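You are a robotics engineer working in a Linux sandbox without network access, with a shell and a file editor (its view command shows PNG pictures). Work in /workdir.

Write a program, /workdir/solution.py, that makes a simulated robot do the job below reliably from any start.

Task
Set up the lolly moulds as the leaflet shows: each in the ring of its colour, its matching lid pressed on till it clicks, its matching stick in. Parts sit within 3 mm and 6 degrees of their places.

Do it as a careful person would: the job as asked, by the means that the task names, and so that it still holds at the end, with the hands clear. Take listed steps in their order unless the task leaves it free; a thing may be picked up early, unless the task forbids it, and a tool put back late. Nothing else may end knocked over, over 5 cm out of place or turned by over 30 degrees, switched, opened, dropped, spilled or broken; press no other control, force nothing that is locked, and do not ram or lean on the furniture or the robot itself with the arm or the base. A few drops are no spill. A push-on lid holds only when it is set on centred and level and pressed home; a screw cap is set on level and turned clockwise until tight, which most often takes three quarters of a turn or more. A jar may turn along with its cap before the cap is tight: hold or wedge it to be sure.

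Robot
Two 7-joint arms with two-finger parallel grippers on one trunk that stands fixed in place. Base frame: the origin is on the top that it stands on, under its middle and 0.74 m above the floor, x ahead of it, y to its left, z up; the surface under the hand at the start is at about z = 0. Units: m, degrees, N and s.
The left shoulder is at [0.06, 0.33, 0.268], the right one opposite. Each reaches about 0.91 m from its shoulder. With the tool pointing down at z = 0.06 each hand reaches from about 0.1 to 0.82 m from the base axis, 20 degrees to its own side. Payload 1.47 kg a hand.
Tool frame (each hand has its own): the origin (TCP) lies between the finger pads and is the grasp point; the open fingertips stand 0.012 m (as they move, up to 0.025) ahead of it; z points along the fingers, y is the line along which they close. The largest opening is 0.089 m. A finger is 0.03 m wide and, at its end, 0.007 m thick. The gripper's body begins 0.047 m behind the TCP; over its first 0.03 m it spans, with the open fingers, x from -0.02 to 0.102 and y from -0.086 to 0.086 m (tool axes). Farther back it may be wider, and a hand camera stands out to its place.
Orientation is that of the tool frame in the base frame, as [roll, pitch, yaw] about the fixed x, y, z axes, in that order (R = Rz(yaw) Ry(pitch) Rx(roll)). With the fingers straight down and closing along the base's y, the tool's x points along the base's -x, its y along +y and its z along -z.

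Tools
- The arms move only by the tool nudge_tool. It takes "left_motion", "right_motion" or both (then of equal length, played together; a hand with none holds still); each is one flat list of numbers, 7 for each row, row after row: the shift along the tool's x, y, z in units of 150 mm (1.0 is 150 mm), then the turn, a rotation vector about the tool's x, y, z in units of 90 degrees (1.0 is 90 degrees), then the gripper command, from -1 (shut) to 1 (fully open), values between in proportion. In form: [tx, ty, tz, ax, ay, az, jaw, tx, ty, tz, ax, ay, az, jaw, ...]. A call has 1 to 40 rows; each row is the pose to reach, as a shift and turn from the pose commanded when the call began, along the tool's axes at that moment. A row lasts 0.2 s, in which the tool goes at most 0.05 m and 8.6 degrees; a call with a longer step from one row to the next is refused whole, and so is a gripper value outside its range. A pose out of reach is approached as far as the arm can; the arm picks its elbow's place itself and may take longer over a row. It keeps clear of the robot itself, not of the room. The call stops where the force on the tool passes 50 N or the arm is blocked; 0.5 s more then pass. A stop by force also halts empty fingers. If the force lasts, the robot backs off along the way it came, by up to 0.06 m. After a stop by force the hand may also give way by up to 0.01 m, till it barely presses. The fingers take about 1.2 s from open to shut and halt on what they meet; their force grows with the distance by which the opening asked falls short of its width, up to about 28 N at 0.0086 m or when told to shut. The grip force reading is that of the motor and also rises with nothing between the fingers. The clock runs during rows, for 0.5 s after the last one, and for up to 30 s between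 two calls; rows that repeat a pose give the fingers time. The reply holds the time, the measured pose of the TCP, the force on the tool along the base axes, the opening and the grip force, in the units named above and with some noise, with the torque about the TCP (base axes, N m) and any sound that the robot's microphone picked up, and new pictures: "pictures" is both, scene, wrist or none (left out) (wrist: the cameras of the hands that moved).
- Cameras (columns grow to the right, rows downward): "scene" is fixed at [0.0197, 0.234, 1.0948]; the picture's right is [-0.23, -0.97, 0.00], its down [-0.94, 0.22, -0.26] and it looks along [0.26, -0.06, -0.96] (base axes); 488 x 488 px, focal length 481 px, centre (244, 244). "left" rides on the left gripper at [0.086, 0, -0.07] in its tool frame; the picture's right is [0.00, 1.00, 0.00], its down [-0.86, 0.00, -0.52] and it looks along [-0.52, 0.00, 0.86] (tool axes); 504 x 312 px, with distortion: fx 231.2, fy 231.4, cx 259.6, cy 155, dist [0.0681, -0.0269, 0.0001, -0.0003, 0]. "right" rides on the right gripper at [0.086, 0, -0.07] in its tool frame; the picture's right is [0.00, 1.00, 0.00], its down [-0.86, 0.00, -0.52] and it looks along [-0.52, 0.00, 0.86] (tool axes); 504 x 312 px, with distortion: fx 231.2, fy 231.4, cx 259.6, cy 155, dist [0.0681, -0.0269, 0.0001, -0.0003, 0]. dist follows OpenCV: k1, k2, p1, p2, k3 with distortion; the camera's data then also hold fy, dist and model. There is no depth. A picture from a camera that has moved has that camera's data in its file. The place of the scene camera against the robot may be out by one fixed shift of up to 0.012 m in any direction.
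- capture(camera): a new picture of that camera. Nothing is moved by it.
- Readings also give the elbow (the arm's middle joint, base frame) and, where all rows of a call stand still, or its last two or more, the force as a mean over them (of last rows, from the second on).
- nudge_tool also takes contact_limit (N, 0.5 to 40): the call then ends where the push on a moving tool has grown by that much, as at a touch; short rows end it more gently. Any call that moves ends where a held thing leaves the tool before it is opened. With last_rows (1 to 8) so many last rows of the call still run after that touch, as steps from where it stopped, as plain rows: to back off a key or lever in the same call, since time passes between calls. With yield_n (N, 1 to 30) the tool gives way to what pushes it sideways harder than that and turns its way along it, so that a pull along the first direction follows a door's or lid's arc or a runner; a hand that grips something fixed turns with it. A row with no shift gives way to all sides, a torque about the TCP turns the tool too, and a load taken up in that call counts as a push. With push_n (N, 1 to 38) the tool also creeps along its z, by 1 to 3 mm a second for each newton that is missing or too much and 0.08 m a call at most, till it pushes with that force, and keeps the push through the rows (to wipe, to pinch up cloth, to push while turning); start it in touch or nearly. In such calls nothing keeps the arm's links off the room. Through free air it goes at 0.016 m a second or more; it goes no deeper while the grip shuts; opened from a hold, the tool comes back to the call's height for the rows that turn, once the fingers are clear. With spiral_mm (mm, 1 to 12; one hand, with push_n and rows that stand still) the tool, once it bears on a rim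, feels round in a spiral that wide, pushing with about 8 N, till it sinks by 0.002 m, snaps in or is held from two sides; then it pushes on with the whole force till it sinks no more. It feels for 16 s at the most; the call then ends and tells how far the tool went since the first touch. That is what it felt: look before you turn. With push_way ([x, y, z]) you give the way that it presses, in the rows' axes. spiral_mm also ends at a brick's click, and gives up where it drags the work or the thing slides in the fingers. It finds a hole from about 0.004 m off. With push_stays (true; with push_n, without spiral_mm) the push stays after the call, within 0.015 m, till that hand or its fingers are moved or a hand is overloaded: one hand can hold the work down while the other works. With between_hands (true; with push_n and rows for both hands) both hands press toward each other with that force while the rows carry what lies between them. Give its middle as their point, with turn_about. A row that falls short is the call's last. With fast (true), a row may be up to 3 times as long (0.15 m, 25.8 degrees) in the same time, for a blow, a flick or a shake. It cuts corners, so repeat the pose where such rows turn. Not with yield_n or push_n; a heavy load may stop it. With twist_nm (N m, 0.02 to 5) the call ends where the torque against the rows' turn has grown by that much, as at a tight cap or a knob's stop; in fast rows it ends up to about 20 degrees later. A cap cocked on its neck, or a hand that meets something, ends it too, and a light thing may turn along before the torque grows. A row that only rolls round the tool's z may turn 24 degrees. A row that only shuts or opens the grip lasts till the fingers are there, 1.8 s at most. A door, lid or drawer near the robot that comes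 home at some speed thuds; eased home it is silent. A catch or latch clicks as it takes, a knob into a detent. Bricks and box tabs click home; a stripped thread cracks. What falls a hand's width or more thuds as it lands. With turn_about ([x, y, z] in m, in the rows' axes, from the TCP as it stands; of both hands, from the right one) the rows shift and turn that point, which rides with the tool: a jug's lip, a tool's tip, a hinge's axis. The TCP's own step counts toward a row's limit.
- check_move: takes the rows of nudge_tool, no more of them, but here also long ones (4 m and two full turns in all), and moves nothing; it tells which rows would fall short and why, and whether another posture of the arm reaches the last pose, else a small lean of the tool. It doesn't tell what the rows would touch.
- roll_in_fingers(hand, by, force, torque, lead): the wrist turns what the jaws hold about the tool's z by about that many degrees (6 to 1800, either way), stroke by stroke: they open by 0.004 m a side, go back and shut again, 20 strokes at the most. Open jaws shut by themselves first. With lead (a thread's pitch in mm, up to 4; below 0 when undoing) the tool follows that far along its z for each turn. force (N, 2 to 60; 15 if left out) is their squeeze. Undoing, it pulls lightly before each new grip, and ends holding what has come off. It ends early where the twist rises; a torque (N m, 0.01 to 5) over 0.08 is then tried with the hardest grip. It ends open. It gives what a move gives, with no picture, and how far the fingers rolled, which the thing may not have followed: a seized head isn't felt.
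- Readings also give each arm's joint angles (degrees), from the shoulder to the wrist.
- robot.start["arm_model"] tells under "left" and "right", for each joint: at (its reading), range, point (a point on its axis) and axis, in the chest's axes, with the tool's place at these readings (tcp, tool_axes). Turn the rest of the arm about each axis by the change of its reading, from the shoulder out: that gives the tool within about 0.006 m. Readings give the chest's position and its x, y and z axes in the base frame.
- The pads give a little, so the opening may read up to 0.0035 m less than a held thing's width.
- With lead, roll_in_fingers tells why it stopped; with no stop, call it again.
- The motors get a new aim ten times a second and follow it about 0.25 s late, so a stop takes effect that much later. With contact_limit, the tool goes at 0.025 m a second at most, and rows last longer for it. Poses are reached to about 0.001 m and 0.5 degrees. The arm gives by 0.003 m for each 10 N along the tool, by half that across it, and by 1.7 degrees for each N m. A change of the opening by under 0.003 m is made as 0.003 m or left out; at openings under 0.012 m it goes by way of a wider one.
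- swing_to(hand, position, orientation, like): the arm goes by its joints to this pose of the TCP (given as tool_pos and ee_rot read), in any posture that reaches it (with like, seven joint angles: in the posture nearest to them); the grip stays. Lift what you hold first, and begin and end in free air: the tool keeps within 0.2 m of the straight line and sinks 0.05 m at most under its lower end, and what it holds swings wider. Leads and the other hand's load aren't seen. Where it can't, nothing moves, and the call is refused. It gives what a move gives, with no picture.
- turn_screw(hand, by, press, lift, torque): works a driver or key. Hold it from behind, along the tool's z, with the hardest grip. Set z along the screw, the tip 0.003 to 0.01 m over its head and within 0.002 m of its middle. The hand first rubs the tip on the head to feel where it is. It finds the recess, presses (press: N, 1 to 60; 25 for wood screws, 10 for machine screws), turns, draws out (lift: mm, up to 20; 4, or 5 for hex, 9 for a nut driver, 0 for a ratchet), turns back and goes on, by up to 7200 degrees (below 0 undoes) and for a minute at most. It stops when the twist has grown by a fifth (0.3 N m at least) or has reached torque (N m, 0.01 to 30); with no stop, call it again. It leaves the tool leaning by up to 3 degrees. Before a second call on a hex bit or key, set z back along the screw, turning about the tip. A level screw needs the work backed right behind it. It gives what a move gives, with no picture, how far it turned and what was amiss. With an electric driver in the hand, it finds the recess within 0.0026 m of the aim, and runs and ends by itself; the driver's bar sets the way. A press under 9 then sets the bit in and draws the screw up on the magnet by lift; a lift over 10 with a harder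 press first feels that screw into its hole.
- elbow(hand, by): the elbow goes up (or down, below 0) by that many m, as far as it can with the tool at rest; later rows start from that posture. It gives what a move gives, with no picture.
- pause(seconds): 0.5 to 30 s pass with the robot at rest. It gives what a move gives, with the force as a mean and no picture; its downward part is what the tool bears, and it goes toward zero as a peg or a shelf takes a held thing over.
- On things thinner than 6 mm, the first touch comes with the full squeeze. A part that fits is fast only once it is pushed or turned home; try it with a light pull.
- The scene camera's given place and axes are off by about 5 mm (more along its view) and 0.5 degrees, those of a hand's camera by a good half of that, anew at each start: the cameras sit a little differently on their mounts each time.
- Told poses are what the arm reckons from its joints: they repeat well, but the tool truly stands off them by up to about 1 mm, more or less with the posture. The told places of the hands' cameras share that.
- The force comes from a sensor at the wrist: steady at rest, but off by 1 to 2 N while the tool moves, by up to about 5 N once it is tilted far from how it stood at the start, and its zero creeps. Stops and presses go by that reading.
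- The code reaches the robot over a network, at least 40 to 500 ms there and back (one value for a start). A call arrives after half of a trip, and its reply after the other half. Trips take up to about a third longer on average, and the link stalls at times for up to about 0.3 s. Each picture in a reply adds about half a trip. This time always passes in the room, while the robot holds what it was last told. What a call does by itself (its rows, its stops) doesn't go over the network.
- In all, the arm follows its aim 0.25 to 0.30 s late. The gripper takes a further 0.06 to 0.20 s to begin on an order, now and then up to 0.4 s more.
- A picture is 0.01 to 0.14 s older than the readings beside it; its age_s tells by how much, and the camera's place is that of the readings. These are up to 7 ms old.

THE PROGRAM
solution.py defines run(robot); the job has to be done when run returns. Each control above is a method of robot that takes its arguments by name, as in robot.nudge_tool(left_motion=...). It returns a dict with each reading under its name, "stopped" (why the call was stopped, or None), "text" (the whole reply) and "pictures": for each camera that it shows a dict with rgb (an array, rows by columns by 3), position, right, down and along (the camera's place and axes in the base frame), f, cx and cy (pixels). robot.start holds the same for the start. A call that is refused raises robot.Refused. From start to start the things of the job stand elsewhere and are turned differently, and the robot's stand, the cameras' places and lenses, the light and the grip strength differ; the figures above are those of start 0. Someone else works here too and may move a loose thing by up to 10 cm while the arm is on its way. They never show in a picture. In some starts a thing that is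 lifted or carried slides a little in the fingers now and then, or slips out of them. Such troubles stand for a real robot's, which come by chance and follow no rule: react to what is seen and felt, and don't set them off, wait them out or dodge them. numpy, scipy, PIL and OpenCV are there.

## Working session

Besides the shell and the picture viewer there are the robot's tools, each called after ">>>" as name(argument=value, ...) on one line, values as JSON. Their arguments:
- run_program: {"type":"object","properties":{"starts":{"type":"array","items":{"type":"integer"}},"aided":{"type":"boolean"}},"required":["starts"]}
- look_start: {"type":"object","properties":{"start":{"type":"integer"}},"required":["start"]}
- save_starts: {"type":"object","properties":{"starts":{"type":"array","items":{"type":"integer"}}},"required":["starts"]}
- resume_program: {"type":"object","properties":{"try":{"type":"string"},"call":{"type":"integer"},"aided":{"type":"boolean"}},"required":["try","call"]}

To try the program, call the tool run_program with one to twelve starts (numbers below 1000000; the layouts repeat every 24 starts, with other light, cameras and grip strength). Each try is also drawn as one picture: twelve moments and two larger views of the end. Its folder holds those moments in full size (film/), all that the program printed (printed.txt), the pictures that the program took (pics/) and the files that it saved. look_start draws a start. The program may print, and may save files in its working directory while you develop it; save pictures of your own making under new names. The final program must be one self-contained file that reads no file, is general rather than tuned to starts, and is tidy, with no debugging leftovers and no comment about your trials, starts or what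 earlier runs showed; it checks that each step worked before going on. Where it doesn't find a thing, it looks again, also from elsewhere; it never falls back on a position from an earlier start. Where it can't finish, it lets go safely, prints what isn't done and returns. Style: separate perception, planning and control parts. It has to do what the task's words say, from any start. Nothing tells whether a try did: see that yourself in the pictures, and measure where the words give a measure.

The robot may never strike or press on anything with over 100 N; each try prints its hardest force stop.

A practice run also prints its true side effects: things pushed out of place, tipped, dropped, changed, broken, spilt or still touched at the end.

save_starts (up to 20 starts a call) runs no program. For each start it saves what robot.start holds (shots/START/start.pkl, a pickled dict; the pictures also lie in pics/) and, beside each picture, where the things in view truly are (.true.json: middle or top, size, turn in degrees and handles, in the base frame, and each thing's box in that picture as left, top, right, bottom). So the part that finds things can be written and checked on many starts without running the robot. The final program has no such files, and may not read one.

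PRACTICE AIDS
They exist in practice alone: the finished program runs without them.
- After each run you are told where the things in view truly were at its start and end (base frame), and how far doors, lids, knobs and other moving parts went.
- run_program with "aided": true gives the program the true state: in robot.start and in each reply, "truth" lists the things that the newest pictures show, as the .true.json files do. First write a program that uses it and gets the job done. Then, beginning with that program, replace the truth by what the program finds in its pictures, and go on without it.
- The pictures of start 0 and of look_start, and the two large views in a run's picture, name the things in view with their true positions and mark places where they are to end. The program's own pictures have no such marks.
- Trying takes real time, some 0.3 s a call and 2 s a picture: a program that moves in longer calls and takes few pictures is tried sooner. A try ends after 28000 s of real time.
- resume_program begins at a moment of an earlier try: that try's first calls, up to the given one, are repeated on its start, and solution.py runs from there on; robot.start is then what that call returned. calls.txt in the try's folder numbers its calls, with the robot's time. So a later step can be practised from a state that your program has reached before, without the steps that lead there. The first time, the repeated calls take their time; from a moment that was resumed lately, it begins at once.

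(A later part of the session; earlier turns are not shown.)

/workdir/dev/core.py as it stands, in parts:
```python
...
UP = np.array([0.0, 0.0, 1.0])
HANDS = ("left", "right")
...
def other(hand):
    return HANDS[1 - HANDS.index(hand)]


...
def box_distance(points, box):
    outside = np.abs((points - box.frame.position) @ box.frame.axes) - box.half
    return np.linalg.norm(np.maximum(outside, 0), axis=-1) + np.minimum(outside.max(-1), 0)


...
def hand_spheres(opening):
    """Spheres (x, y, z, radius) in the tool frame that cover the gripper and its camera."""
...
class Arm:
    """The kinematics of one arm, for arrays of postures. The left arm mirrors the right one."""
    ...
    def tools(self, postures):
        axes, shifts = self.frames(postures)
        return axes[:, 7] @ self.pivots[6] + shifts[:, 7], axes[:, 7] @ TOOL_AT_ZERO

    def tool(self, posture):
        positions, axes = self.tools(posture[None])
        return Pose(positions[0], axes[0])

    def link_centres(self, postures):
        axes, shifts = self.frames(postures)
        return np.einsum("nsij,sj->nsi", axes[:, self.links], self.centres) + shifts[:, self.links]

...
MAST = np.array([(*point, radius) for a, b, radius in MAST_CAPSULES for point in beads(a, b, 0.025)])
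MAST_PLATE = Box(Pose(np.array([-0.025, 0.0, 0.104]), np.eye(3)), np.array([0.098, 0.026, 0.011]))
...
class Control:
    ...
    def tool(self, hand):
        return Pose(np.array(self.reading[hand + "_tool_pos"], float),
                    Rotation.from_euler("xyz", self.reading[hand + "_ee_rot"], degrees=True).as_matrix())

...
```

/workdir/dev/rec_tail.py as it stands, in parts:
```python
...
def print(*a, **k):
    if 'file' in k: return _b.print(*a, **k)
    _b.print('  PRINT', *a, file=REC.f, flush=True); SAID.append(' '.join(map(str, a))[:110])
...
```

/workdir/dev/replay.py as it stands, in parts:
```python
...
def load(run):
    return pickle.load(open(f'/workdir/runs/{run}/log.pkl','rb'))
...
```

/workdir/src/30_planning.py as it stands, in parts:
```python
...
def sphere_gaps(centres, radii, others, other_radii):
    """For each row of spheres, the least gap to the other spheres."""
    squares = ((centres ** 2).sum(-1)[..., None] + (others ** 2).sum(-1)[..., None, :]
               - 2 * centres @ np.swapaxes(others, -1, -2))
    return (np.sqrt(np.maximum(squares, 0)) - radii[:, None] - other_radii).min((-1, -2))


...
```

```bash
cd /workdir/dev && cat > gather.py <<'EOF'
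from replay import *
import glob,os
# compact per-run records of swings and postures
os.makedirs('moves',exist_ok=True)
for d in sorted(glob.glob('/workdir/runs/*_start*')):
    run=os.path.basename(d)
    if int(run[:3])<12 or os.path.exists(f'moves/{run}.pkl') or not os.path.exists(d+'/log.pkl'): continue
    log=load(run); start={k:v for k,v in log[0][2].items() if k not in('pictures',)}; rd=dict(start); rows=[]
    for n,(name,k,r) in enumerate(log):
        if name in('swing_to','nudge_tool'):
            h=k.get('hand') or ('left' if 'left_motion' in k else 'right')
            ok=not isinstance(r,str)
            rows.append(dict(n=n,name=name,h=h,a=np.radians(rd[h+'_joint angles']),o=np.radians(rd[other(h)+'_joint angles']),w=rd[h+'_gripper_width'],laden=rd[h+'_finger_force']>10,ok=ok,like=np.radians(k['like']) if 'like' in k else None,b=np.radians(r[h+'_joint angles']) if ok else None,body=ok and "robot's body" in str(r.get('text'))))
        if not isinstance(r,str): rd={**rd,**{x:y for x,y in r.items() if y is not None}}
    pickle.dump((start,rows),open(f'moves/{run}.pkl','wb'))
EOF
python3 gather.py; cat > t_self.py <<'EOF'
from replay import *
import glob,os
def feats(arm,Q,w=0.05):
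    C=arm.link_centres(Q); P,A=arm.tools(Q); g=hand_spheres(w); H=P[:,None]+g[:,:3]@A.transpose(0,2,1)
    G={str(l):(C[:,arm.links==l],arm.radii[arm.links==l]) for l in range(7)}; G['h']=(H,g[:,3]); G['m']=(np.tile(MAST[:,:3],(len(Q),1,1)),MAST[:,3])
    return {a+b:sphere_gaps(*G[a],*G[b]) for a,b in ['40','50','51','52','60','61','62','63','h0','h1','h2','h3','h4','h5','3m','4m','5m','6m','hm','30']}
ok=[];bad=[]
for f in sorted(glob.glob('moves/*.pkl')):
    st,rows=pickle.load(open(f,'rb')); arms={h:Arm(h,st['arm_model'][h],st['chest position']) for h in HANDS}
    for h in HANDS:
        Q=np.array([r['b'] for r in rows if r['h']==h and r['ok']])
        if len(Q): F=feats(arms[h],Q); ok.append(np.array(list(F.values())).T)
    seen=[]
    for r in rows:
        q=r['like'] if not r['ok'] and r['like'] is not None else r['b'] if r['body'] else None
        if q is None or any(np.abs(q-s).max()<0.3 for s in seen): continue
        seen.append(q); bad.append((f[6:-4],r['n'],r['h'][0],'BODY' if r['body'] else 'L' if r['laden'] else '-',np.degrees(q).round().astype(int),np.array(list(feats(arms[r['h']],q[None]).values()))[:,0]))
ok=np.vstack(ok); names=list(F)
print(len(ok),{n:int(v*1000) for n,v in zip(names,ok.min(0))})
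for b in bad: print(*b[:5],{n:int(v*1000) for n,v,m in zip(names,b[5],ok.min(0)) if v<m+0.004 and n!='h5' and n!='30'})
EOF
python3 t_self.py
```

```text
4415 {'40': 95, '50': 45, '51': 33, '52': 35, '60': 33, '61': 28, '62': 37, '63': 157, 'h0': 24, 'h1': 20, 'h2': 43, 'h3': 131, 'h4': 42, 'h5': 31, '3m': 63, '4m': 33, '5m': 12, '6m': 36, 'hm': 10, '30': 144}
013_start10 64 l L [  91  -40  -33  146  159  -70 -107] {}
013_start10 65 l L [ 93 -41 -33 147 158 -70 -76] {}
013_start10 68 l L [ 88 -39 -31 146 160 -69 101] {}
013_start12 50 l L [  10   11   59  110  170  -65 -122] {}
013_start12 51 l L [ 13  10  54 110 171 -64 -94] {}
013_start12 53 l L [  4  13  67 110 166 -65  61] {}
013_start12 54 l L [ -5  23  83 111 155 -68 -92] {}
013_start12 55 l L [ 14  10  54 110 171 -64  86] {}
013_start13 76 l L [  54   33   28   76  165  -75 -143] {}
013_start13 78 l L [ 56  32  24  76 167 -75 125] {}
013_start13 79 l L [ 46  36  43  76 156 -77  43] {}
013_start13 146 r - [ 65 -16 -11 102  84  30 -59] {}
013_start13 148 r - [ 118  -42  -20  158  165  -63 -131] {}
013_start13 150 r - [142 -52 -31 160 155 -70 -93] {}
013_start13 158 r L [  -1   16   67  115  163  -59 -106] {}
013_start13 159 r L [  1  19  67 114 160 -60 -88] {}
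013_start13 161 r L [ 10  24  58 106 157 -63 -14] {}
013_start13 163 r L [  4  24  59 106 157 -63  57] {}
013_start2 63 l L [ 37  33  39  79 159 -75 -29] {}
013_start2 66 l L [ 27  40  59  80 146 -79 -34] {}
013_start2 67 l L [ 37  33  39  79 159 -75 151] {}
013_start3 43 l - [ 54 -16 -14  99  84  26 -59] {}
013_start3 57 l L [ 11  20  54 101 163 -68 114] {}
013_start3 58 l L [  9  20  55 102 162 -68  70] {}
013_start3 59 l L [ 12  19  52 101 164 -67  38] {}
013_start3 60 l L [  9  20  56 102 162 -68  10] {}
013_start6 91 l L [  6  13  66 110 167 -65  33] {}
013_start6 93 l L [  4  15  70 110 165 -65  65] {}
013_start6 95 l L [  16   10   54  110  171  -64 -122] {}
013_start6 96 l L [   0   18   76  111  161  -66 -126] {}
013_start8 89 l L [ 38  24  47  94 161 -70 -31] {}
013_start8 90 l L [ 39  24  45  94 163 -70  57] {}
013_start8 91 l L [ 26  33  68  95 149 -74 -20] {}
013_start8 92 l L [ 26  32  66  95 150 -73  68] {}
013_start8 93 l L [ 36  24  49  95 161 -70 148] {}
013_start8 94 l L [  51   20   28   94  170  -68 -129] {}
013_start9 176 r L [-32  21 103 128 155 -60 100] {}
013_start9 177 r L [-17  20  92 123 156 -59  28] {}
013_start9 180 r L [-42  22 113 132 156 -59 145] {}
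013_start9 184 r L [-16  16  90 123 162 -58   8] {}
013_start9 186 r L [-30  19 110 130 159 -58 -73] {}
013_start9 188 r L [-33  26 106 130 151 -61 120] {}
016_start16 125 l - [ 72   8   8 118  25  43 108] {}
016_start16 127 l - [ 18  18  65 119   3  40 123] {}
016_start16 129 l - [ 43   6  39 124  17  35 129] {}
016_start16 130 l - [ 70   5  12 124  22  35 126] {}
016_start16 131 l - [ 93   5 -11 124  25  36 124] {}
016_start16 137 l - [  8  29  77 119 -16  41 136] {}
016_start16 192 r - [  -5  -41  -20  157  165  -63 -118] {}
016_start16 193 r - [  13  -47  -29  158  157  -67 -103] {}
016_start17 86 l BODY [  39  -45  -17  154  167  -71 -119] {}
016_start17 254 l L [ 108  -46  -25  159  160  -65 -142] {}
016_start19 160 r - [  97  -42  -17  158  168  -63 -120] {'h1': 23}
016_start19 161 r - [ 116  -48  -25  160  160  -67 -103] {'h1': 23}
016_start19 246 r - [ -16  -42  -21  157  165  -63 -115] {}
016_start19 275 r - [ 116  -48  -25  160  160  -67 -163] {}
016_start19 283 r - [ 96 -42 -16 158 168 -63 165] {'h0': 27, 'h1': 22}
016_start20 105 l - [  12  -46  -14  154  170  -72 -129] {}
016_start20 106 l - [  18  -47  -16  154  168  -72 -110] {'h1': 14}
016_start20 108 l - [  37  -53  -23  155  161  -76 -108] {}
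016_start20 110 l - [  44  -56  -25  156  159  -78 -161] {'h1': 20}
016_start21 89 l L [-23  13 107 121 166 -64 -60] {}
016_start21 92 l L [ -22   15  106  121  164  -64 -103] {}
016_start21 94 l L [ -7  37 108 124 143 -73 -33] {}
016_start21 213 r L [ 61 -28 -10 148 -17  76 -31] {}
016_start21 214 r L [ 37 -35  14 155 -12  66 -66] {}
016_start21 216 r L [  1 -40  45 149  11  74 -59] {}
016_start21 405 r L [ 47   3   3 121   3  91   5] {}
016_start21 406 r L [ 88   3 -38 121   4  91   3] {}
016_start21 432 r L [127  13 -80 121  11  92  -5] {}
016_start21 456 r L [ 28 -13  22 134   6  78   1] {}
016_start21 457 r L [ 28 -14  26 135  -1  76 -22] {}
016_start21 479 r L [ 10 -16  41 134   6  77 -14] {}
016_start21 480 r L [ 96 -15 -40 134 -10  78   3] {}
016_start21 481 r L [  35  -31   25  154   -9   49 -103] {}
016_start21 482 r L [-16 -28  63 134  18  81 -27] {}
016_start21 514 r L [ 53 -28   7 153 -21  51 -93] {}
016_start21 515 r L [113 -21 -53 135 -20  80  -3] {}
016_start21 552 l L [ 67  10  -2 109  -3  80  -9] {}
016_start21 553 l L [ 87  10 -21 111  -5  78 -23] {}
016_start22 67 l BODY [  94  -44  -17  154  167  -70 -124] {}
016_start23 144 r - [ 125  -45  -15  160  168  -64 -121] {'h0': 23, 'h1': 13}
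016_start23 147 r - [154 -54 -27 162 157 -70 -95] {'h0': 23, 'h1': 13}
```

```bash
cd /workdir/dev && cat > t_self2.py <<'EOF'
from replay import *
import glob,os
def feats(arm,Q,w=0.05):
    C=arm.link_centres(Q); P,A=arm.tools(Q); g=hand_spheres(w); H=P[:,None]+g[:,:3]@A.transpose(0,2,1)
    G={str(l):(C[:,arm.links==l],arm.radii[arm.links==l]) for l in range(7)}
    cam=g[:,0]>0.05; fing=g[:,2]>-0.055
    G['h']=(H[:,~cam&~fing],g[~cam&~fing,3]); G['c']=(H[:,cam],g[cam,3]); G['f']=(H[:,fing],g[fing,3]); G['m']=(np.tile(MAST[:,:3],(len(Q),1,1)),MAST[:,3])
    G['s']=(C[:,arm.links<3],arm.radii[arm.links<3])
    F={a+b:sphere_gaps(*G[a],*G[b]) for a,b in ['5s','6s','hs','cs','fs','4m','5m','6m','hm','cm','fm']}
    for a in '56hcf': F[a+'p']=(box_distance(G[a][0],MAST_PLATE)-G[a][1]).min(1)
    return F
out=[]
for f in sorted(glob.glob('moves/*.pkl')):
    st,rows=pickle.load(open(f,'rb')); arms={h:Arm(h,st['arm_model'][h],st['chest position']) for h in HANDS}
    seen={True:[],False:[]}
    for r in rows:
        good=r['ok'] and not r['body']
        if not good and f[6:9]=='013': continue
        q=r['b'] if r['ok'] else r['like']
        if q is None or any(np.abs(q-s).max()<0.35 for s in seen[good]): continue
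        F={k:int(v[0]*1000) for k,v in feats(arms[r['h']],q[None],r['w']).items()}
        if good and min(F.values())>32: continue
        seen[good].append(q)
        out.append((good,min(F,key=F.get)[1],min(F.values()),f[6:-4].replace('start',''),r['n'],r['name'][0],r['h'][0],'BODY' if r['body'] else 'L' if r['laden'] else '-',np.degrees(q).round().astype(int).tolist(),(arms[r['h']].tool(q).position*1000).astype(int).tolist(),' '.join(f'{k}:{v}' for k,v in F.items() if v<55)))
for o in sorted(out,key=lambda o:o[:3]): print('ok ' if o[0] else 'BAD',*[str(x).replace(',','') for x in o[3:]])
EOF
python3 t_self2.py
```

```text
BAD 016_21 92 s l L [-22 15 106 121 164 -64 -103] [146 40 225] 
BAD 016_21 89 s l L [-23 13 107 121 166 -64 -60] [146 39 225] 
BAD 016_21 94 s l L [-7 37 108 124 143 -73 -33] [146 39 225] 
BAD 016_21 481 s r L [35 -31 25 154 -9 49 -103] [277 -74 187] 
BAD 016_16 129 s l - [43 6 39 124 17 35 129] [102 -204 188] 
BAD 016_16 131 s l - [93 5 -11 124 25 36 124] [102 -204 188] 
BAD 016_16 125 s l - [72 8 8 118 25 43 108] [108 -209 188] 
BAD 016_16 127 s l - [18 18 65 119 3 40 123] [108 -209 188] 
BAD 016_16 284 s l - [7 33 80 118 -22 43 141] [108 -209 188] 
BAD 016_21 432 s r L [127 13 -80 121 11 92 -5] [250 -79 184] 
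BAD 016_21 405 s r L [47 3 3 121 3 91 5] [250 -79 185] 
BAD 016_21 406 s r L [88 3 -38 121 4 91 3] [250 -79 185] 
BAD 016_21 513 s r L [110 -20 -53 134 -15 79 8] [250 -85 187] 
BAD 016_21 553 s l L [87 10 -21 111 -5 78 -23] [259 -52 187] 
BAD 016_21 457 s r L [28 -14 26 135 -1 76 -22] [255 -87 188] 
BAD 016_20 107 s l - [26 -49 -19 155 165 -74 -103] [163 365 224] hs:18 fs:13
BAD 016_23 144 s r - [125 -45 -15 160 168 -64 -121] [52 -221 184] 6s:46 hs:13 fs:23
BAD 016_23 147 s r - [154 -54 -27 162 157 -70 -95] [52 -221 184] 6s:46 hs:13 fs:23
BAD 016_20 110 s l - [44 -56 -25 156 159 -78 -161] [163 365 224] hs:24 fs:20
BAD 016_19 283 s r - [96 -42 -16 158 168 -63 165] [109 -222 184] 6s:54 hs:22 fs:30
BAD 016_19 160 s r - [97 -42 -17 158 168 -63 -120] [109 -222 184] 6s:54 hs:23 fs:33
BAD 016_19 162 s r - [123 -51 -28 160 157 -69 -97] [109 -222 184] 6s:54 hs:23 fs:33
BAD 016_19 275 s r - [116 -48 -25 160 160 -67 -163] [109 -222 184] 6s:54 hs:25 fs:40
BAD 016_20 105 s l - [12 -46 -14 154 170 -72 -129] [163 365 224] hs:26 fs:28
BAD 016_20 111 s l - [48 -57 -26 156 158 -79 -98] [163 365 224] hs:26 fs:28
BAD 016_17 86 n l BODY [39 -45 -17 154 167 -71 -119] [177 325 220] hs:30 fs:28
BAD 016_19 246 s r - [-16 -42 -21 157 165 -63 -115] [133 -433 184] hs:31 fs:41
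BAD 016_16 192 s r - [-5 -41 -20 157 165 -63 -118] [154 -416 184] hs:33 fs:44
BAD 016_22 67 n l BODY [94 -44 -17 154 167 -70 -124] [124 226 217] hs:35 fs:37
BAD 016_17 254 s l L [108 -46 -25 159 160 -65 -142] [124 223 184] hs:36
BAD 016_21 216 s r L [1 -40 45 149 11 74 -59] [259 -168 187] 
BAD 016_21 482 s r L [-16 -28 63 134 18 81 -27] [250 -85 187] 
BAD 016_21 214 s r L [37 -35 14 155 -12 66 -66] [269 -165 187] 
BAD 016_21 213 s r L [61 -28 -10 148 -17 76 -31] [260 -168 187] 
ok  016_4 171 s r L [48 -16 44 142 166 -59 -130] [135 -136 190] 5m:12
ok  016_15 187 s r L [108 -16 -8 129 159 -68 -27] [108 -73 267] 5m:29
ok  013_8 37 n r L [76 -21 6 155 3 46 94] [109 -13 129] fp:16
ok  016_8 38 n r L [77 -21 4 155 2 46 94] [109 -12 132] fp:16
ok  016_8 179 n r L [20 20 73 126 156 -51 93] [107 -11 131] cm:17 fp:16
ok  015_2 279 n r - [45 15 25 132 18 63 -152] [106 10 60] cm:50 fm:23 hp:37 cp:30 fp:17
ok  016_14 176 n r - [64 5 11 142 24 48 41] [95 25 60] fm:27 hp:24 fp:21
ok  016_21 228 n r L [90 -8 18 167 -57 62 155] [159 -111 71] 5m:44 6m:37 hm:52 6p:54 hp:22 fp:49
ok  016_14 170 n r - [88 6 -1 142 0 32 12] [80 75 58] hm:47 fm:31 hp:24 fp:37
ok  016_22 269 n l - [89 9 2 137 0 34 46] [56 -98 58] 6m:53 fm:40 hp:27 fp:25
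ok  016_16 83 n l - [75 -18 5 156 2 41 78] [116 14 108] hp:53 fp:26
ok  016_17 128 n l L [50 -48 30 177 29 50 -68] [126 129 86] 5s:39 6s:43 cp:29
ok  013_6 37 n r L [70 -22 9 156 5 46 90] [124 -19 129] fp:32
ok  016_17 326 n r L [136 48 -80 111 -128 -69 141] [109 64 131] 4m:35 fp:32
ok  016_17 392 n l L [73 -32 7 163 4 49 -29] [109 64 126] fp:32
ok  016_19 48 n r - [80 -4 0 149 0 35 80] [124 33 80] hp:36 fp:32
ok  016_21 104 n l L [12 25 75 133 146 -45 95] [147 39 86] cm:51 hp:53 cp:32 fp:43
ok  016_4 178 n r L [-1 22 90 137 150 -48 -99] [126 -58 111] hp:50 fp:32
ok  016_15 84 s l - [122 -41 -25 149 163 -70 -26] [95 185 224] hs:37 cs:53 fs:25
ok  013_2 56 s l - [123 -42 -32 148 158 -71 -45] [126 182 224] hs:38 fs:26
ok  013_8 82 s l - [115 -41 -24 150 163 -70 -93] [110 193 224] hs:37 fs:26
ok  016_19 248 s r - [-8 -44 -25 158 161 -65 -93] [134 -434 185] hs:26 fs:33
ok  013_13 69 s l - [130 -46 -22 152 163 -72 -105] [72 203 224] hs:32 fs:27
ok  016_16 194 s r - [5 -44 -25 158 161 -65 -94] [154 -415 184] hs:27 fs:34
ok  013_3 50 s l - [85 -42 -18 151 167 -70 166] [145 230 224] hs:35 fs:29
ok  016_17 83 s l - [39 -45 -17 153 167 -71 -119] [178 325 224] hs:32 fs:29
ok  016_20 34 s l - [125 -40 -22 150 165 -69 -22] [75 185 224] hs:39 cs:38 fs:29
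ok  016_8 93 s l - [120 -43 -26 150 161 -71 -13] [110 193 224] hs:39 cs:38 fs:30
ok  016_16 197 n r - [10 -24 -37 169 153 -34 -92] [153 -416 58] 6s:33 hs:31 fs:33
ok  016_19 251 n r - [-4 -24 -37 169 154 -34 -91] [132 -435 59] 6s:34 hs:31 fs:33
ok  013_12 46 n l - [127 -30 -28 164 161 -45 -139] [70 194 108] 6s:43 hs:32
ok  013_13 72 n l - [130 -35 -30 166 158 -48 -104] [73 203 109] 6s:34 hs:32 fs:35
ok  016_14 40 s l - [126 -40 -24 149 163 -69 -22] [82 181 224] hs:42 cs:47 fs:32
```

```bash
cd /workdir && f=runs/016_start21/calls.log; awk '/^205 /,/^232 /' $f | grep -v "err\|REFUSED" | sed 's/cpu[0-9.]* //; s/  */ /g' | cut -c1-190 | head -44; grep -E "== |PRINT [a-z]+ (lid|mould|stick):" $f | sed 's/Plan(cost=np.float64//; s/grasp=Grasp//' | cut -c1-130 | awk 'NR>8' | head -40
```

```text
205 335.2 swing right {} [0.1583, -0.1119, 0.1746] 0.0564 [0.9, -0.3, 1.6] LIKE-OFF [101. -32. 11. 166. -45. 78. 131.] [97.5, -32.6, 14.9, 166.3, -43.7, 76.2, 129.7]
 stroke right 4.0 [101. -32. 11. 166. -45. 78. 131.]
206 336.2 nudge right {'right_motion': 1} [0.1581, -0.1118, 0.1745] 0.0664 [0.8, -0.3, 1.5] 
207 None captu right {'camera': 'right'} None None None 
 sight ('lid', 'purple') [0.4 0.7 0. ] 1.0 66 [ 237.7 -115.3 25.3]
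208 338.1 nudge right {'right_motion': 5} [0.192, -0.1142, 0.0487] 0.0664 [0.7, -0.5, 1.8] 
209 None captu right {'camera': 'right'} None None None 
 sight ('lid', 'purple') [ 0.4 -0.6 0. ] 0.86 123 [ 238.1 -115.8 25.3]
210 340.7 nudge right {'right_motion': 9, 'contact_limit': 4.0} [0.2203, -0.1146, 0.03] 0.0664 [0.9, 0.0, 1.5] 
211 342.8 nudge right {'right_motion': 1} [0.22, -0.1149, 0.03] 0.0488 [0.7, -0.2, 2.1] 
 held 0.0488 [ 6.5 0.6 17.6] [-53.8 0.1]
212 344.6 nudge right {'right_motion': 6} [0.1595, -0.1115, 0.1749] 0.0488 [0.7, 0.0, 1.7] 
 PRINT swing failed right [ 96. -34. 16. 167. -43. 75. 130.] [ 61. -28. -10. 148. -17. 76. -31.] [ 96. -34. 16. 167. -43. 75. 130.]
 PRINT swing failed right [ 96. -34. 16. 167. -43. 75. 130.] [ 37. -35. 14. 155. -12. 66. -66.] [ 96. -34. 16. 167. -43. 75. 130.]
 PRINT swing failed right [ 96. -34. 16. 167. -43. 75. 130.] [ 25. -38. 26. 155. -4. 65. -73.] [ 96. -34. 16. 167. -43. 75. 130.]
 PRINT swing failed right [ 96. -34. 16. 167. -43. 75. 130.] [ 1. -40. 45. 149. 11. 74. -59.] [ 96. -34. 16. 167. -43. 75. 130.]
 PRINT swing failed right [ 96. -34. 16. 167. -43. 75. 130.] [ 37. -39. 16. 158. -12. 62. -80.] [ 96. -34. 16. 167. -43. 75. 130.]
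 PRINT swing failed right [ 96. -34. 16. 167. -43. 75. 130.] [ 4. -42. 43. 152. 10. 70. -72.] [ 96. -34. 16. 167. -43. 75. 130.]
 PRINT purple lid: there was no clear way for the arm
219 348.3 pause right {'seconds': 1.0} [0.1592, -0.112, 0.1752] 0.0488 [0.8, -0.2, 1.5] 
 PRINT swing failed right [ 96. -34. 16. 167. -43. 75. 130.] [ 61. -28. -10. 148. -17. 76. -31.] [ 96. -34. 16. 167. -43. 75. 130.]
 PRINT swing failed right [ 96. -34. 16. 167. -43. 75. 130.] [ 37. -35. 14. 155. -12. 66. -66.] [ 96. -34. 16. 167. -43. 75. 130.]
 PRINT swing failed right [ 96. -34. 16. 167. -43. 75. 130.] [ 25. -38. 26. 155. -4. 65. -73.] [ 96. -34. 16. 167. -43. 75. 130.]
 PRINT swing failed right [ 96. -34. 16. 167. -43. 75. 130.] [ 1. -40. 45. 149. 11. 74. -59.] [ 96. -34. 16. 167. -43. 75. 130.]
 PRINT swing failed right [ 96. -34. 16. 167. -43. 75. 130.] [ 37. -39. 16. 158. -12. 62. -80.] [ 96. -34. 16. 167. -43. 75. 130.]
 PRINT swing failed right [ 96. -34. 16. 167. -43. 75. 130.] [ 4. -42. 43. 152. 10. 70. -72.] [ 96. -34. 16. 167. -43. 75. 130.]
 PRINT purple lid: there was no clear way for the arm
226 351.9 pause right {'seconds': 1.0} [0.1592, -0.112, 0.1752] 0.0488 [0.7, -0.2, 1.4] 
 stroke right 4.0 [101. -32. 11. 166. -45. 78. 131.]
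227 None captu right {'camera': 'right'} None None None 
 load ('lid', 'purple') [ 0.5 0.1 -2.3] [0.5 0. 1.3] 0.94 105 
228 353.3 nudge right {'right_motion': 3} [0.1593, -0.1116, 0.0715] 0.0488 [0.7, -0.5, 1.3] 
229 358.3 nudge right {'right_motion': 21, 'contact_limit': 4.0} [0.2216, -0.1152, 0.03] 0.0488 [0.4, -0.4, 2.3] stopped in row 21 (right hand): TOUCH 
230 359.6 nudge right {'right_motion': 1} [0.2214, -0.115, 0.029] 0.0628 [0.8, -0.1, 1.7] 
231 361.2 nudge right {'right_motion': 5} [0.1591, -0.1126, 0.1747] 0.0628 [0.8, -0.3, 1.5] 
232 364.0 swing right {} [0.2366, -0.1155, 0.2195] 0.0628 [-0.3, 0.0, -0.1] 
  PRINT purple lid: stopped (left hand): the held thing left the tool; the commanded pose is now the measured one
      == ('lid', 'purple') [358.  68.  25.] (10.737564707171888), hand='left', (tip=0.007, width=0.048, tilt=np.float64(2.18166156
  PRINT purple lid: it is not where it was
      == ('lid', 'purple') [359.  67.  25.] (10.727249832409818), hand='left', (tip=0.007, width=0.048, tilt=np.float64(-1.9198621
      == ('lid', 'purple') [ 237. -116.   25.] (11.682615998014654), hand='right', (tip=0.007, width=0.048, tilt=np.float64(-1.919
  PRINT purple lid: there was no clear way for the arm
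  PRINT purple lid: there was no clear way for the arm
      == ('lid', 'purple') [ 238. -114.   25.] (11.268256393835589), hand='left', (tip=0.007, width=0.048, tilt=np.float64(2.44346
  PRINT purple lid: it is not where it was
      == ('lid', 'purple') [ 235. -115.   25.] (11.869729629641354), hand='left', (tip=0.007, width=0.048, tilt=np.float64(2.44346
  PRINT purple lid: it is not where it was
      == ('lid', 'red') [540.  32.   0.] (1.9160929755778289), hand='right', (tip=np.float64(0.016155381835724316), width=0.016, t
      == ('lid', 'red') [397. 151.   0.] (2.027672031687098), hand='left', (tip=np.float64(0.0147), width=0.016, tilt=0.0, aside=0
      == ('lid', 'green') [162. -74.   0.] (1.3773447427008063), hand='left', (tip=np.float64(0.0147), width=0.016, tilt=0.0, asid
      == ('lid', 'blue') [  92. -158.    0.] (7.952584550675403), hand='right', (tip=np.float64(0.0147), width=0.016, tilt=0.0, as
      == ('lid', 'yellow') [ 452. -287.    0.] (2.7658902734242687), hand='right', (tip=np.float64(0.0147), width=0.016, tilt=0.0,
      == ('lid', 'orange') [ 245. -342.    0.] (3.611254423908199), hand='left', (tip=np.float64(0.0147), width=0.016, tilt=0.0, a
      == ('lid', 'purple') [ 236. -118.   25.] (10.34869276337232), hand='right', (tip=0.007, width=0.048, tilt=np.float64(2.18166
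  PRINT purple lid: it is not where it was
      == ('lid', 'purple') [ 237. -118.   25.] (10.82829780664582), hand='right', (tip=0.007, width=0.048, tilt=np.float64(-2.1816
      == ('lid', 'purple') [254. -57.  25.] (10.104123272809233), hand='right', (tip=0.007, width=0.048, tilt=np.float64(-2.181661
      == ('lid', 'purple') [296. -76.  25.] (9.252124164532677), hand='right', (tip=0.007, width=0.048, tilt=np.float64(-1.9198621
      == ('lid', 'purple') [303. -94.  25.] (9.706936706265274), hand='right', (tip=0.007, width=0.048, tilt=np.float64(-1.9198621
  PRINT purple lid: there was no clear way for the arm
  PRINT purple lid: there was no clear way for the arm
      == ('lid', 'purple') [303. -93.  25.] (10.032288598334917), hand='right', (tip=0.007, width=0.048, tilt=np.float64(-1.919862
      == ('lid', 'purple') [251. -37.  25.] (11.427299601188516), hand='left', (tip=0.007, width=0.048, tilt=np.float64(2.44346095
  PRINT purple lid: it is not where it was
      == ('lid', 'purple') [252. -36.  25.] (10.328898917950085), hand='left', (tip=0.007, width=0.048, tilt=np.float64(-1.9198621
      == ('lid', 'purple') [230. -46.  25.] (10.088994769542484), hand='right', (tip=0.007, width=0.048, tilt=np.float64(-2.181661
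      == ('lid', 'purple') [249. -91.  25.] (10.765436872514709), hand='left', (tip=0.007, width=0.048, tilt=np.float64(-1.6580627
      == ('lid', 'purple') [247. -98.  -0.] (1.6114609580919208), hand='right', (tip=np.float64(0.0147), width=0.016, tilt=0.0, as
  PRINT purple lid: stopped (right hand): the held thing left the tool; the commanded pose is now the measured one
      == ('lid', 'purple') [ 233. -101.    0.] (1.6014809593708177), hand='right', (tip=np.float64(0.0147), width=0.016, tilt=0.0,
      == ('stick', 'green') [ 395. -211.   14.] (2.393663182787758), hand='right', (tip=0.072, width=0.013, tilt=0.0, aside=0.0, d
      == ('stick', 'yellow') [ 396. -173.   14.] (2.4501613661275075), hand='right', (tip=0.072, width=0.013, tilt=0.0, aside=0.0,
      == ('stick', 'red') [ 397. -134.   14.] (2.4034670636386357), hand='right', (tip=0.072, width=0.013, tilt=0.0, aside=0.0, de
      == ('stick', 'purple') [398. -96.  14.] (2.5162946689476877), hand='right', (tip=0.072, width=0.013, tilt=0.0, aside=0.0, de
      == ('stick', 'blue') [400. -58.  14.] (2.414986079675549), hand='right', (tip=0.072, width=0.013, tilt=0.0, aside=0.0, depth
      == ('stick', 'orange') [401. -20.  14.] (2.258142630123142), hand='right', (tip=0.072, width=0.013, tilt=0.0, aside=0.0, dep
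```

```bash
cd /workdir/dev && cat > t_swings.py <<'EOF'
from replay import *
import glob,os
R=[]
for f in sorted(glob.glob('moves/%s*.pkl'%(sys.argv[1] if len(sys.argv)>1 else ''))):
    st,rows=pickle.load(open(f,'rb')); arms={h:Arm(h,st['arm_model'][h],st['chest position']) for h in HANDS}; seen=[]
    for r in rows:
        if r['name']!='swing_to' or not r['laden']: continue
        a,b=r['a'],r['like']; key=np.append(a,b)
        if any(np.abs(key-s).max()<0.2 for s in seen): continue
        seen.append(key)
        q=a+np.linspace(0,1,31)[:,None]*(b-a); P,A=arms[r['h']].tools(q)
        up=A[0].T@UP; tl=np.degrees(np.arccos(np.clip((A@up)[:,2],-1,1)))
        R.append((r['ok'],round(tl.max()-tl[-1],1),round(tl[-1],1),f[6:-4].replace('start',''),r['n'],np.degrees(a).round().astype(int).tolist(),np.degrees(b).round().astype(int).tolist(),'sink',round(P[[0,-1],2].min()-P[:,2].min(),3),'off',round(np.degrees(np.abs(r['b']-b).max())) if r['ok'] else ''))
ok=sorted([r for r in R if r[0]],key=lambda r:-r[1]); print(len(ok),'ok')
for r in ok[:8]+[r for r in ok if r[2]>5][:8]: print(*[str(x).replace(',','') for x in r])
bad=sorted([r for r in R if not r[0]],key=lambda r:r[1]); print('refused excess tilts',[r[1].item() for r in bad])
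for r in [r for r in bad if r[3]>'016'][:26]: print(*[str(x).replace(',','') for x in r])
EOF
python3 t_swings.py
```

```text
344 ok
True 10.8 0.3 016_8 200 [70 33 2 78 -1 69 -3] [128 -15 -51 134 -14 56 87] sink 0.0 off 6
True 6.9 0.1 016_19 68 [145 -90 -37 158 -39 107 -19] [59 1 0 116 0 63 -16] sink 0.0 off 3
True 6.9 0.3 016_23 70 [148 -76 -31 159 -31 94 -103] [64 16 -1 97 0 67 -132] sink 0.0 off 2
True 5.0 0.3 016_14 270 [78 -4 5 129 0 55 8] [56 -83 -28 169 -28 92 6] sink 0.0 off 3
True 4.8 0.2 016_14 363 [-1 -15 34 127 9 66 -2] [72 21 1 88 0 72 -17] sink 0.0 off 2
True 4.6 0.4 016_14 252 [15 -29 29 148 16 58 -57] [62 17 2 102 -1 61 -26] sink 0.0 off 0
True 4.5 0.2 015_2 285 [41 6 25 119 18 86 -149] [18 47 0 56 19 107 -146] sink 0.0 off 4
True 4.3 0.1 016_17 125 [12 -20 -16 136 -6 63 -121] [45 -61 20 159 18 81 -68] sink 0.0 off 0
True 3.3 73.7 016_21 555 [86 55 -22 53 -5 124 152] [47 11 17 109 -2 81 5] sink 0.006 off 1
True 0.9 14.3 016_17 255 [85 -37 -8 156 159 -65 -140] [111 -31 -30 149 163 -59 -11] sink 0.0 off 2
True 0.7 7.2 016_17 373 [57 22 0 86 0 72 -4] [91 -39 -15 121 -16 96 -5] sink 0.0 off 4
True 0.5 89.5 016_20 95 [-74 3 24 130 31 92 -151] [-41 -15 46 130 28 93 24] sink 0.0 off 2
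True 0.5 90.3 016_21 600 [90 1 -14 119 -56 67 121] [77 19 -1 103 -26 89 -36] sink 0.0 off 1
True 0.2 18.1 016_21 101 [5 0 67 127 165 -65 -47] [-21 15 106 121 164 -64 77] sink 0.003 off 1
True 0.0 31.9 013_13 81 [130 -45 -22 152 164 -72 -106] [74 -2 18 112 148 -76 -130] sink 0.0 off 2
True 0.0 31.9 013_13 82 [75 -2 16 112 148 -76 -130] [33 48 72 79 135 -84 -122] sink 0.0 off 1
refused excess tilts [0.0, 0.0, 0.0, 0.0, 0.0, 0.0, 0.0, 0.0, 0.0, 0.0, 0.0, 0.0, 0.0, 0.0, 0.0, 0.0, 0.0, 0.0, 0.0, 0.0, 0.0, 0.0, 0.0, 0.1, 0.1, 0.1, 0.3, 0.3, 0.4, 0.4, 1.2, 2.6, 2.8, 2.9, 3.0, 3.0, 3.1, 12.5, 13.5, 14.2, 15.2, 15.2, 15.5, 15.9, 16.4, 16.5, 16.9, 17.0, 17.1, 17.1, 17.7, 17.7, 17.8, 18.0, 18.3, 18.7, 18.9, 19.3, 19.5, 19.6, 19.9, 20.1, 20.2, 20.6, 20.6, 20.7, 20.7, 20.9, 21.9, 22.3, 22.7, 22.8, 22.9, 23.6, 24.1, 25.1, 25.1, 25.4]
False 0.0 14.3 016_17 254 [85 -37 -8 156 159 -65 -140] [108 -46 -25 159 160 -65 -142] sink 0.0 off 
False 0.0 18.1 016_21 89 [5 0 67 127 165 -65 -48] [-23 13 107 121 166 -64 -60] sink 0.003 off 
False 0.0 18.1 016_21 91 [5 0 67 127 165 -65 -48] [-14 24 106 122 155 -67 -47] sink 0.006 off 
False 0.0 18.1 016_21 92 [5 0 67 127 165 -65 -48] [-22 15 106 121 164 -64 -103] sink 0.003 off 
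False 0.0 18.1 016_21 94 [5 0 67 127 165 -65 -48] [-7 37 108 124 143 -73 -33] sink 0.01 off 
False 0.0 18.1 016_21 96 [5 0 67 127 165 -65 -47] [-26 11 108 121 168 -63 -77] sink 0.002 off 
False 0.0 74.4 016_21 405 [89 2 -16 125 -18 88 157] [47 3 3 121 3 91 5] sink 0.001 off 
False 0.0 74.4 016_21 406 [89 2 -16 125 -18 88 157] [88 3 -38 121 4 91 3] sink 0.001 off 
False 0.0 54.8 016_21 429 [74 -3 -10 127 -10 74 160] [47 3 3 122 3 91 5] sink 0.002 off 
False 0.0 54.8 016_21 430 [74 -3 -10 127 -10 74 160] [88 3 -38 122 4 91 3] sink 0.004 off 
False 0.0 54.8 016_21 431 [74 -3 -10 127 -10 74 160] [101 4 -51 122 5 91 2] sink 0.006 off 
False 0.0 44.0 016_21 434 [99 10 -45 124 4 85 73] [130 25 -88 121 19 95 -15] sink 0.0 off 
False 0.0 57.5 016_21 478 [48 -18 27 146 -31 65 121] [53 -12 1 134 -2 77 -6] sink 0.001 off 
False 0.0 57.5 016_21 479 [48 -18 27 146 -31 65 121] [10 -16 41 134 6 77 -14] sink 0.001 off 
False 0.0 57.5 016_21 480 [48 -18 27 146 -31 65 121] [96 -15 -40 134 -10 78 3] sink 0.0 off 
False 0.0 57.5 016_21 482 [48 -18 27 146 -31 65 121] [-16 -28 63 134 18 81 -27] sink 0.0 off 
False 0.0 57.1 016_21 511 [95 -19 -17 147 -43 71 130] [76 -13 -22 134 -6 77 -2] sink 0.003 off 
False 0.0 57.1 016_21 512 [95 -19 -17 147 -43 71 130] [29 -13 23 134 2 77 -10] sink 0.0 off 
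False 0.0 57.1 016_21 513 [95 -19 -17 147 -43 71 130] [110 -20 -53 134 -15 79 8] sink 0.0 off 
False 0.1 54.8 016_21 432 [74 -3 -10 127 -10 74 160] [127 13 -80 121 11 92 -5] sink 0.022 off 
False 0.1 55.7 016_21 456 [66 2 6 125 -26 80 144] [28 -13 22 134 6 78 1] sink 0.0 off 
False 0.1 57.1 016_21 514 [95 -19 -17 147 -43 71 130] [53 -28 7 153 -21 51 -93] sink 0.002 off 
False 0.3 55.7 016_21 455 [66 2 6 125 -26 80 144] [53 -12 1 134 -2 77 -6] sink 0.0 off 
False 0.4 55.7 016_21 457 [66 2 6 125 -26 80 144] [28 -14 26 135 -1 76 -22] sink 0.0 off 
False 0.4 57.5 016_21 481 [48 -18 27 146 -31 65 121] [35 -31 25 154 -9 49 -103] sink 0.002 off 
False 1.2 74.9 016_21 213 [96 -34 16 167 -43 75 130] [61 -28 -10 148 -17 76 -31] sink 0.003 off 
```

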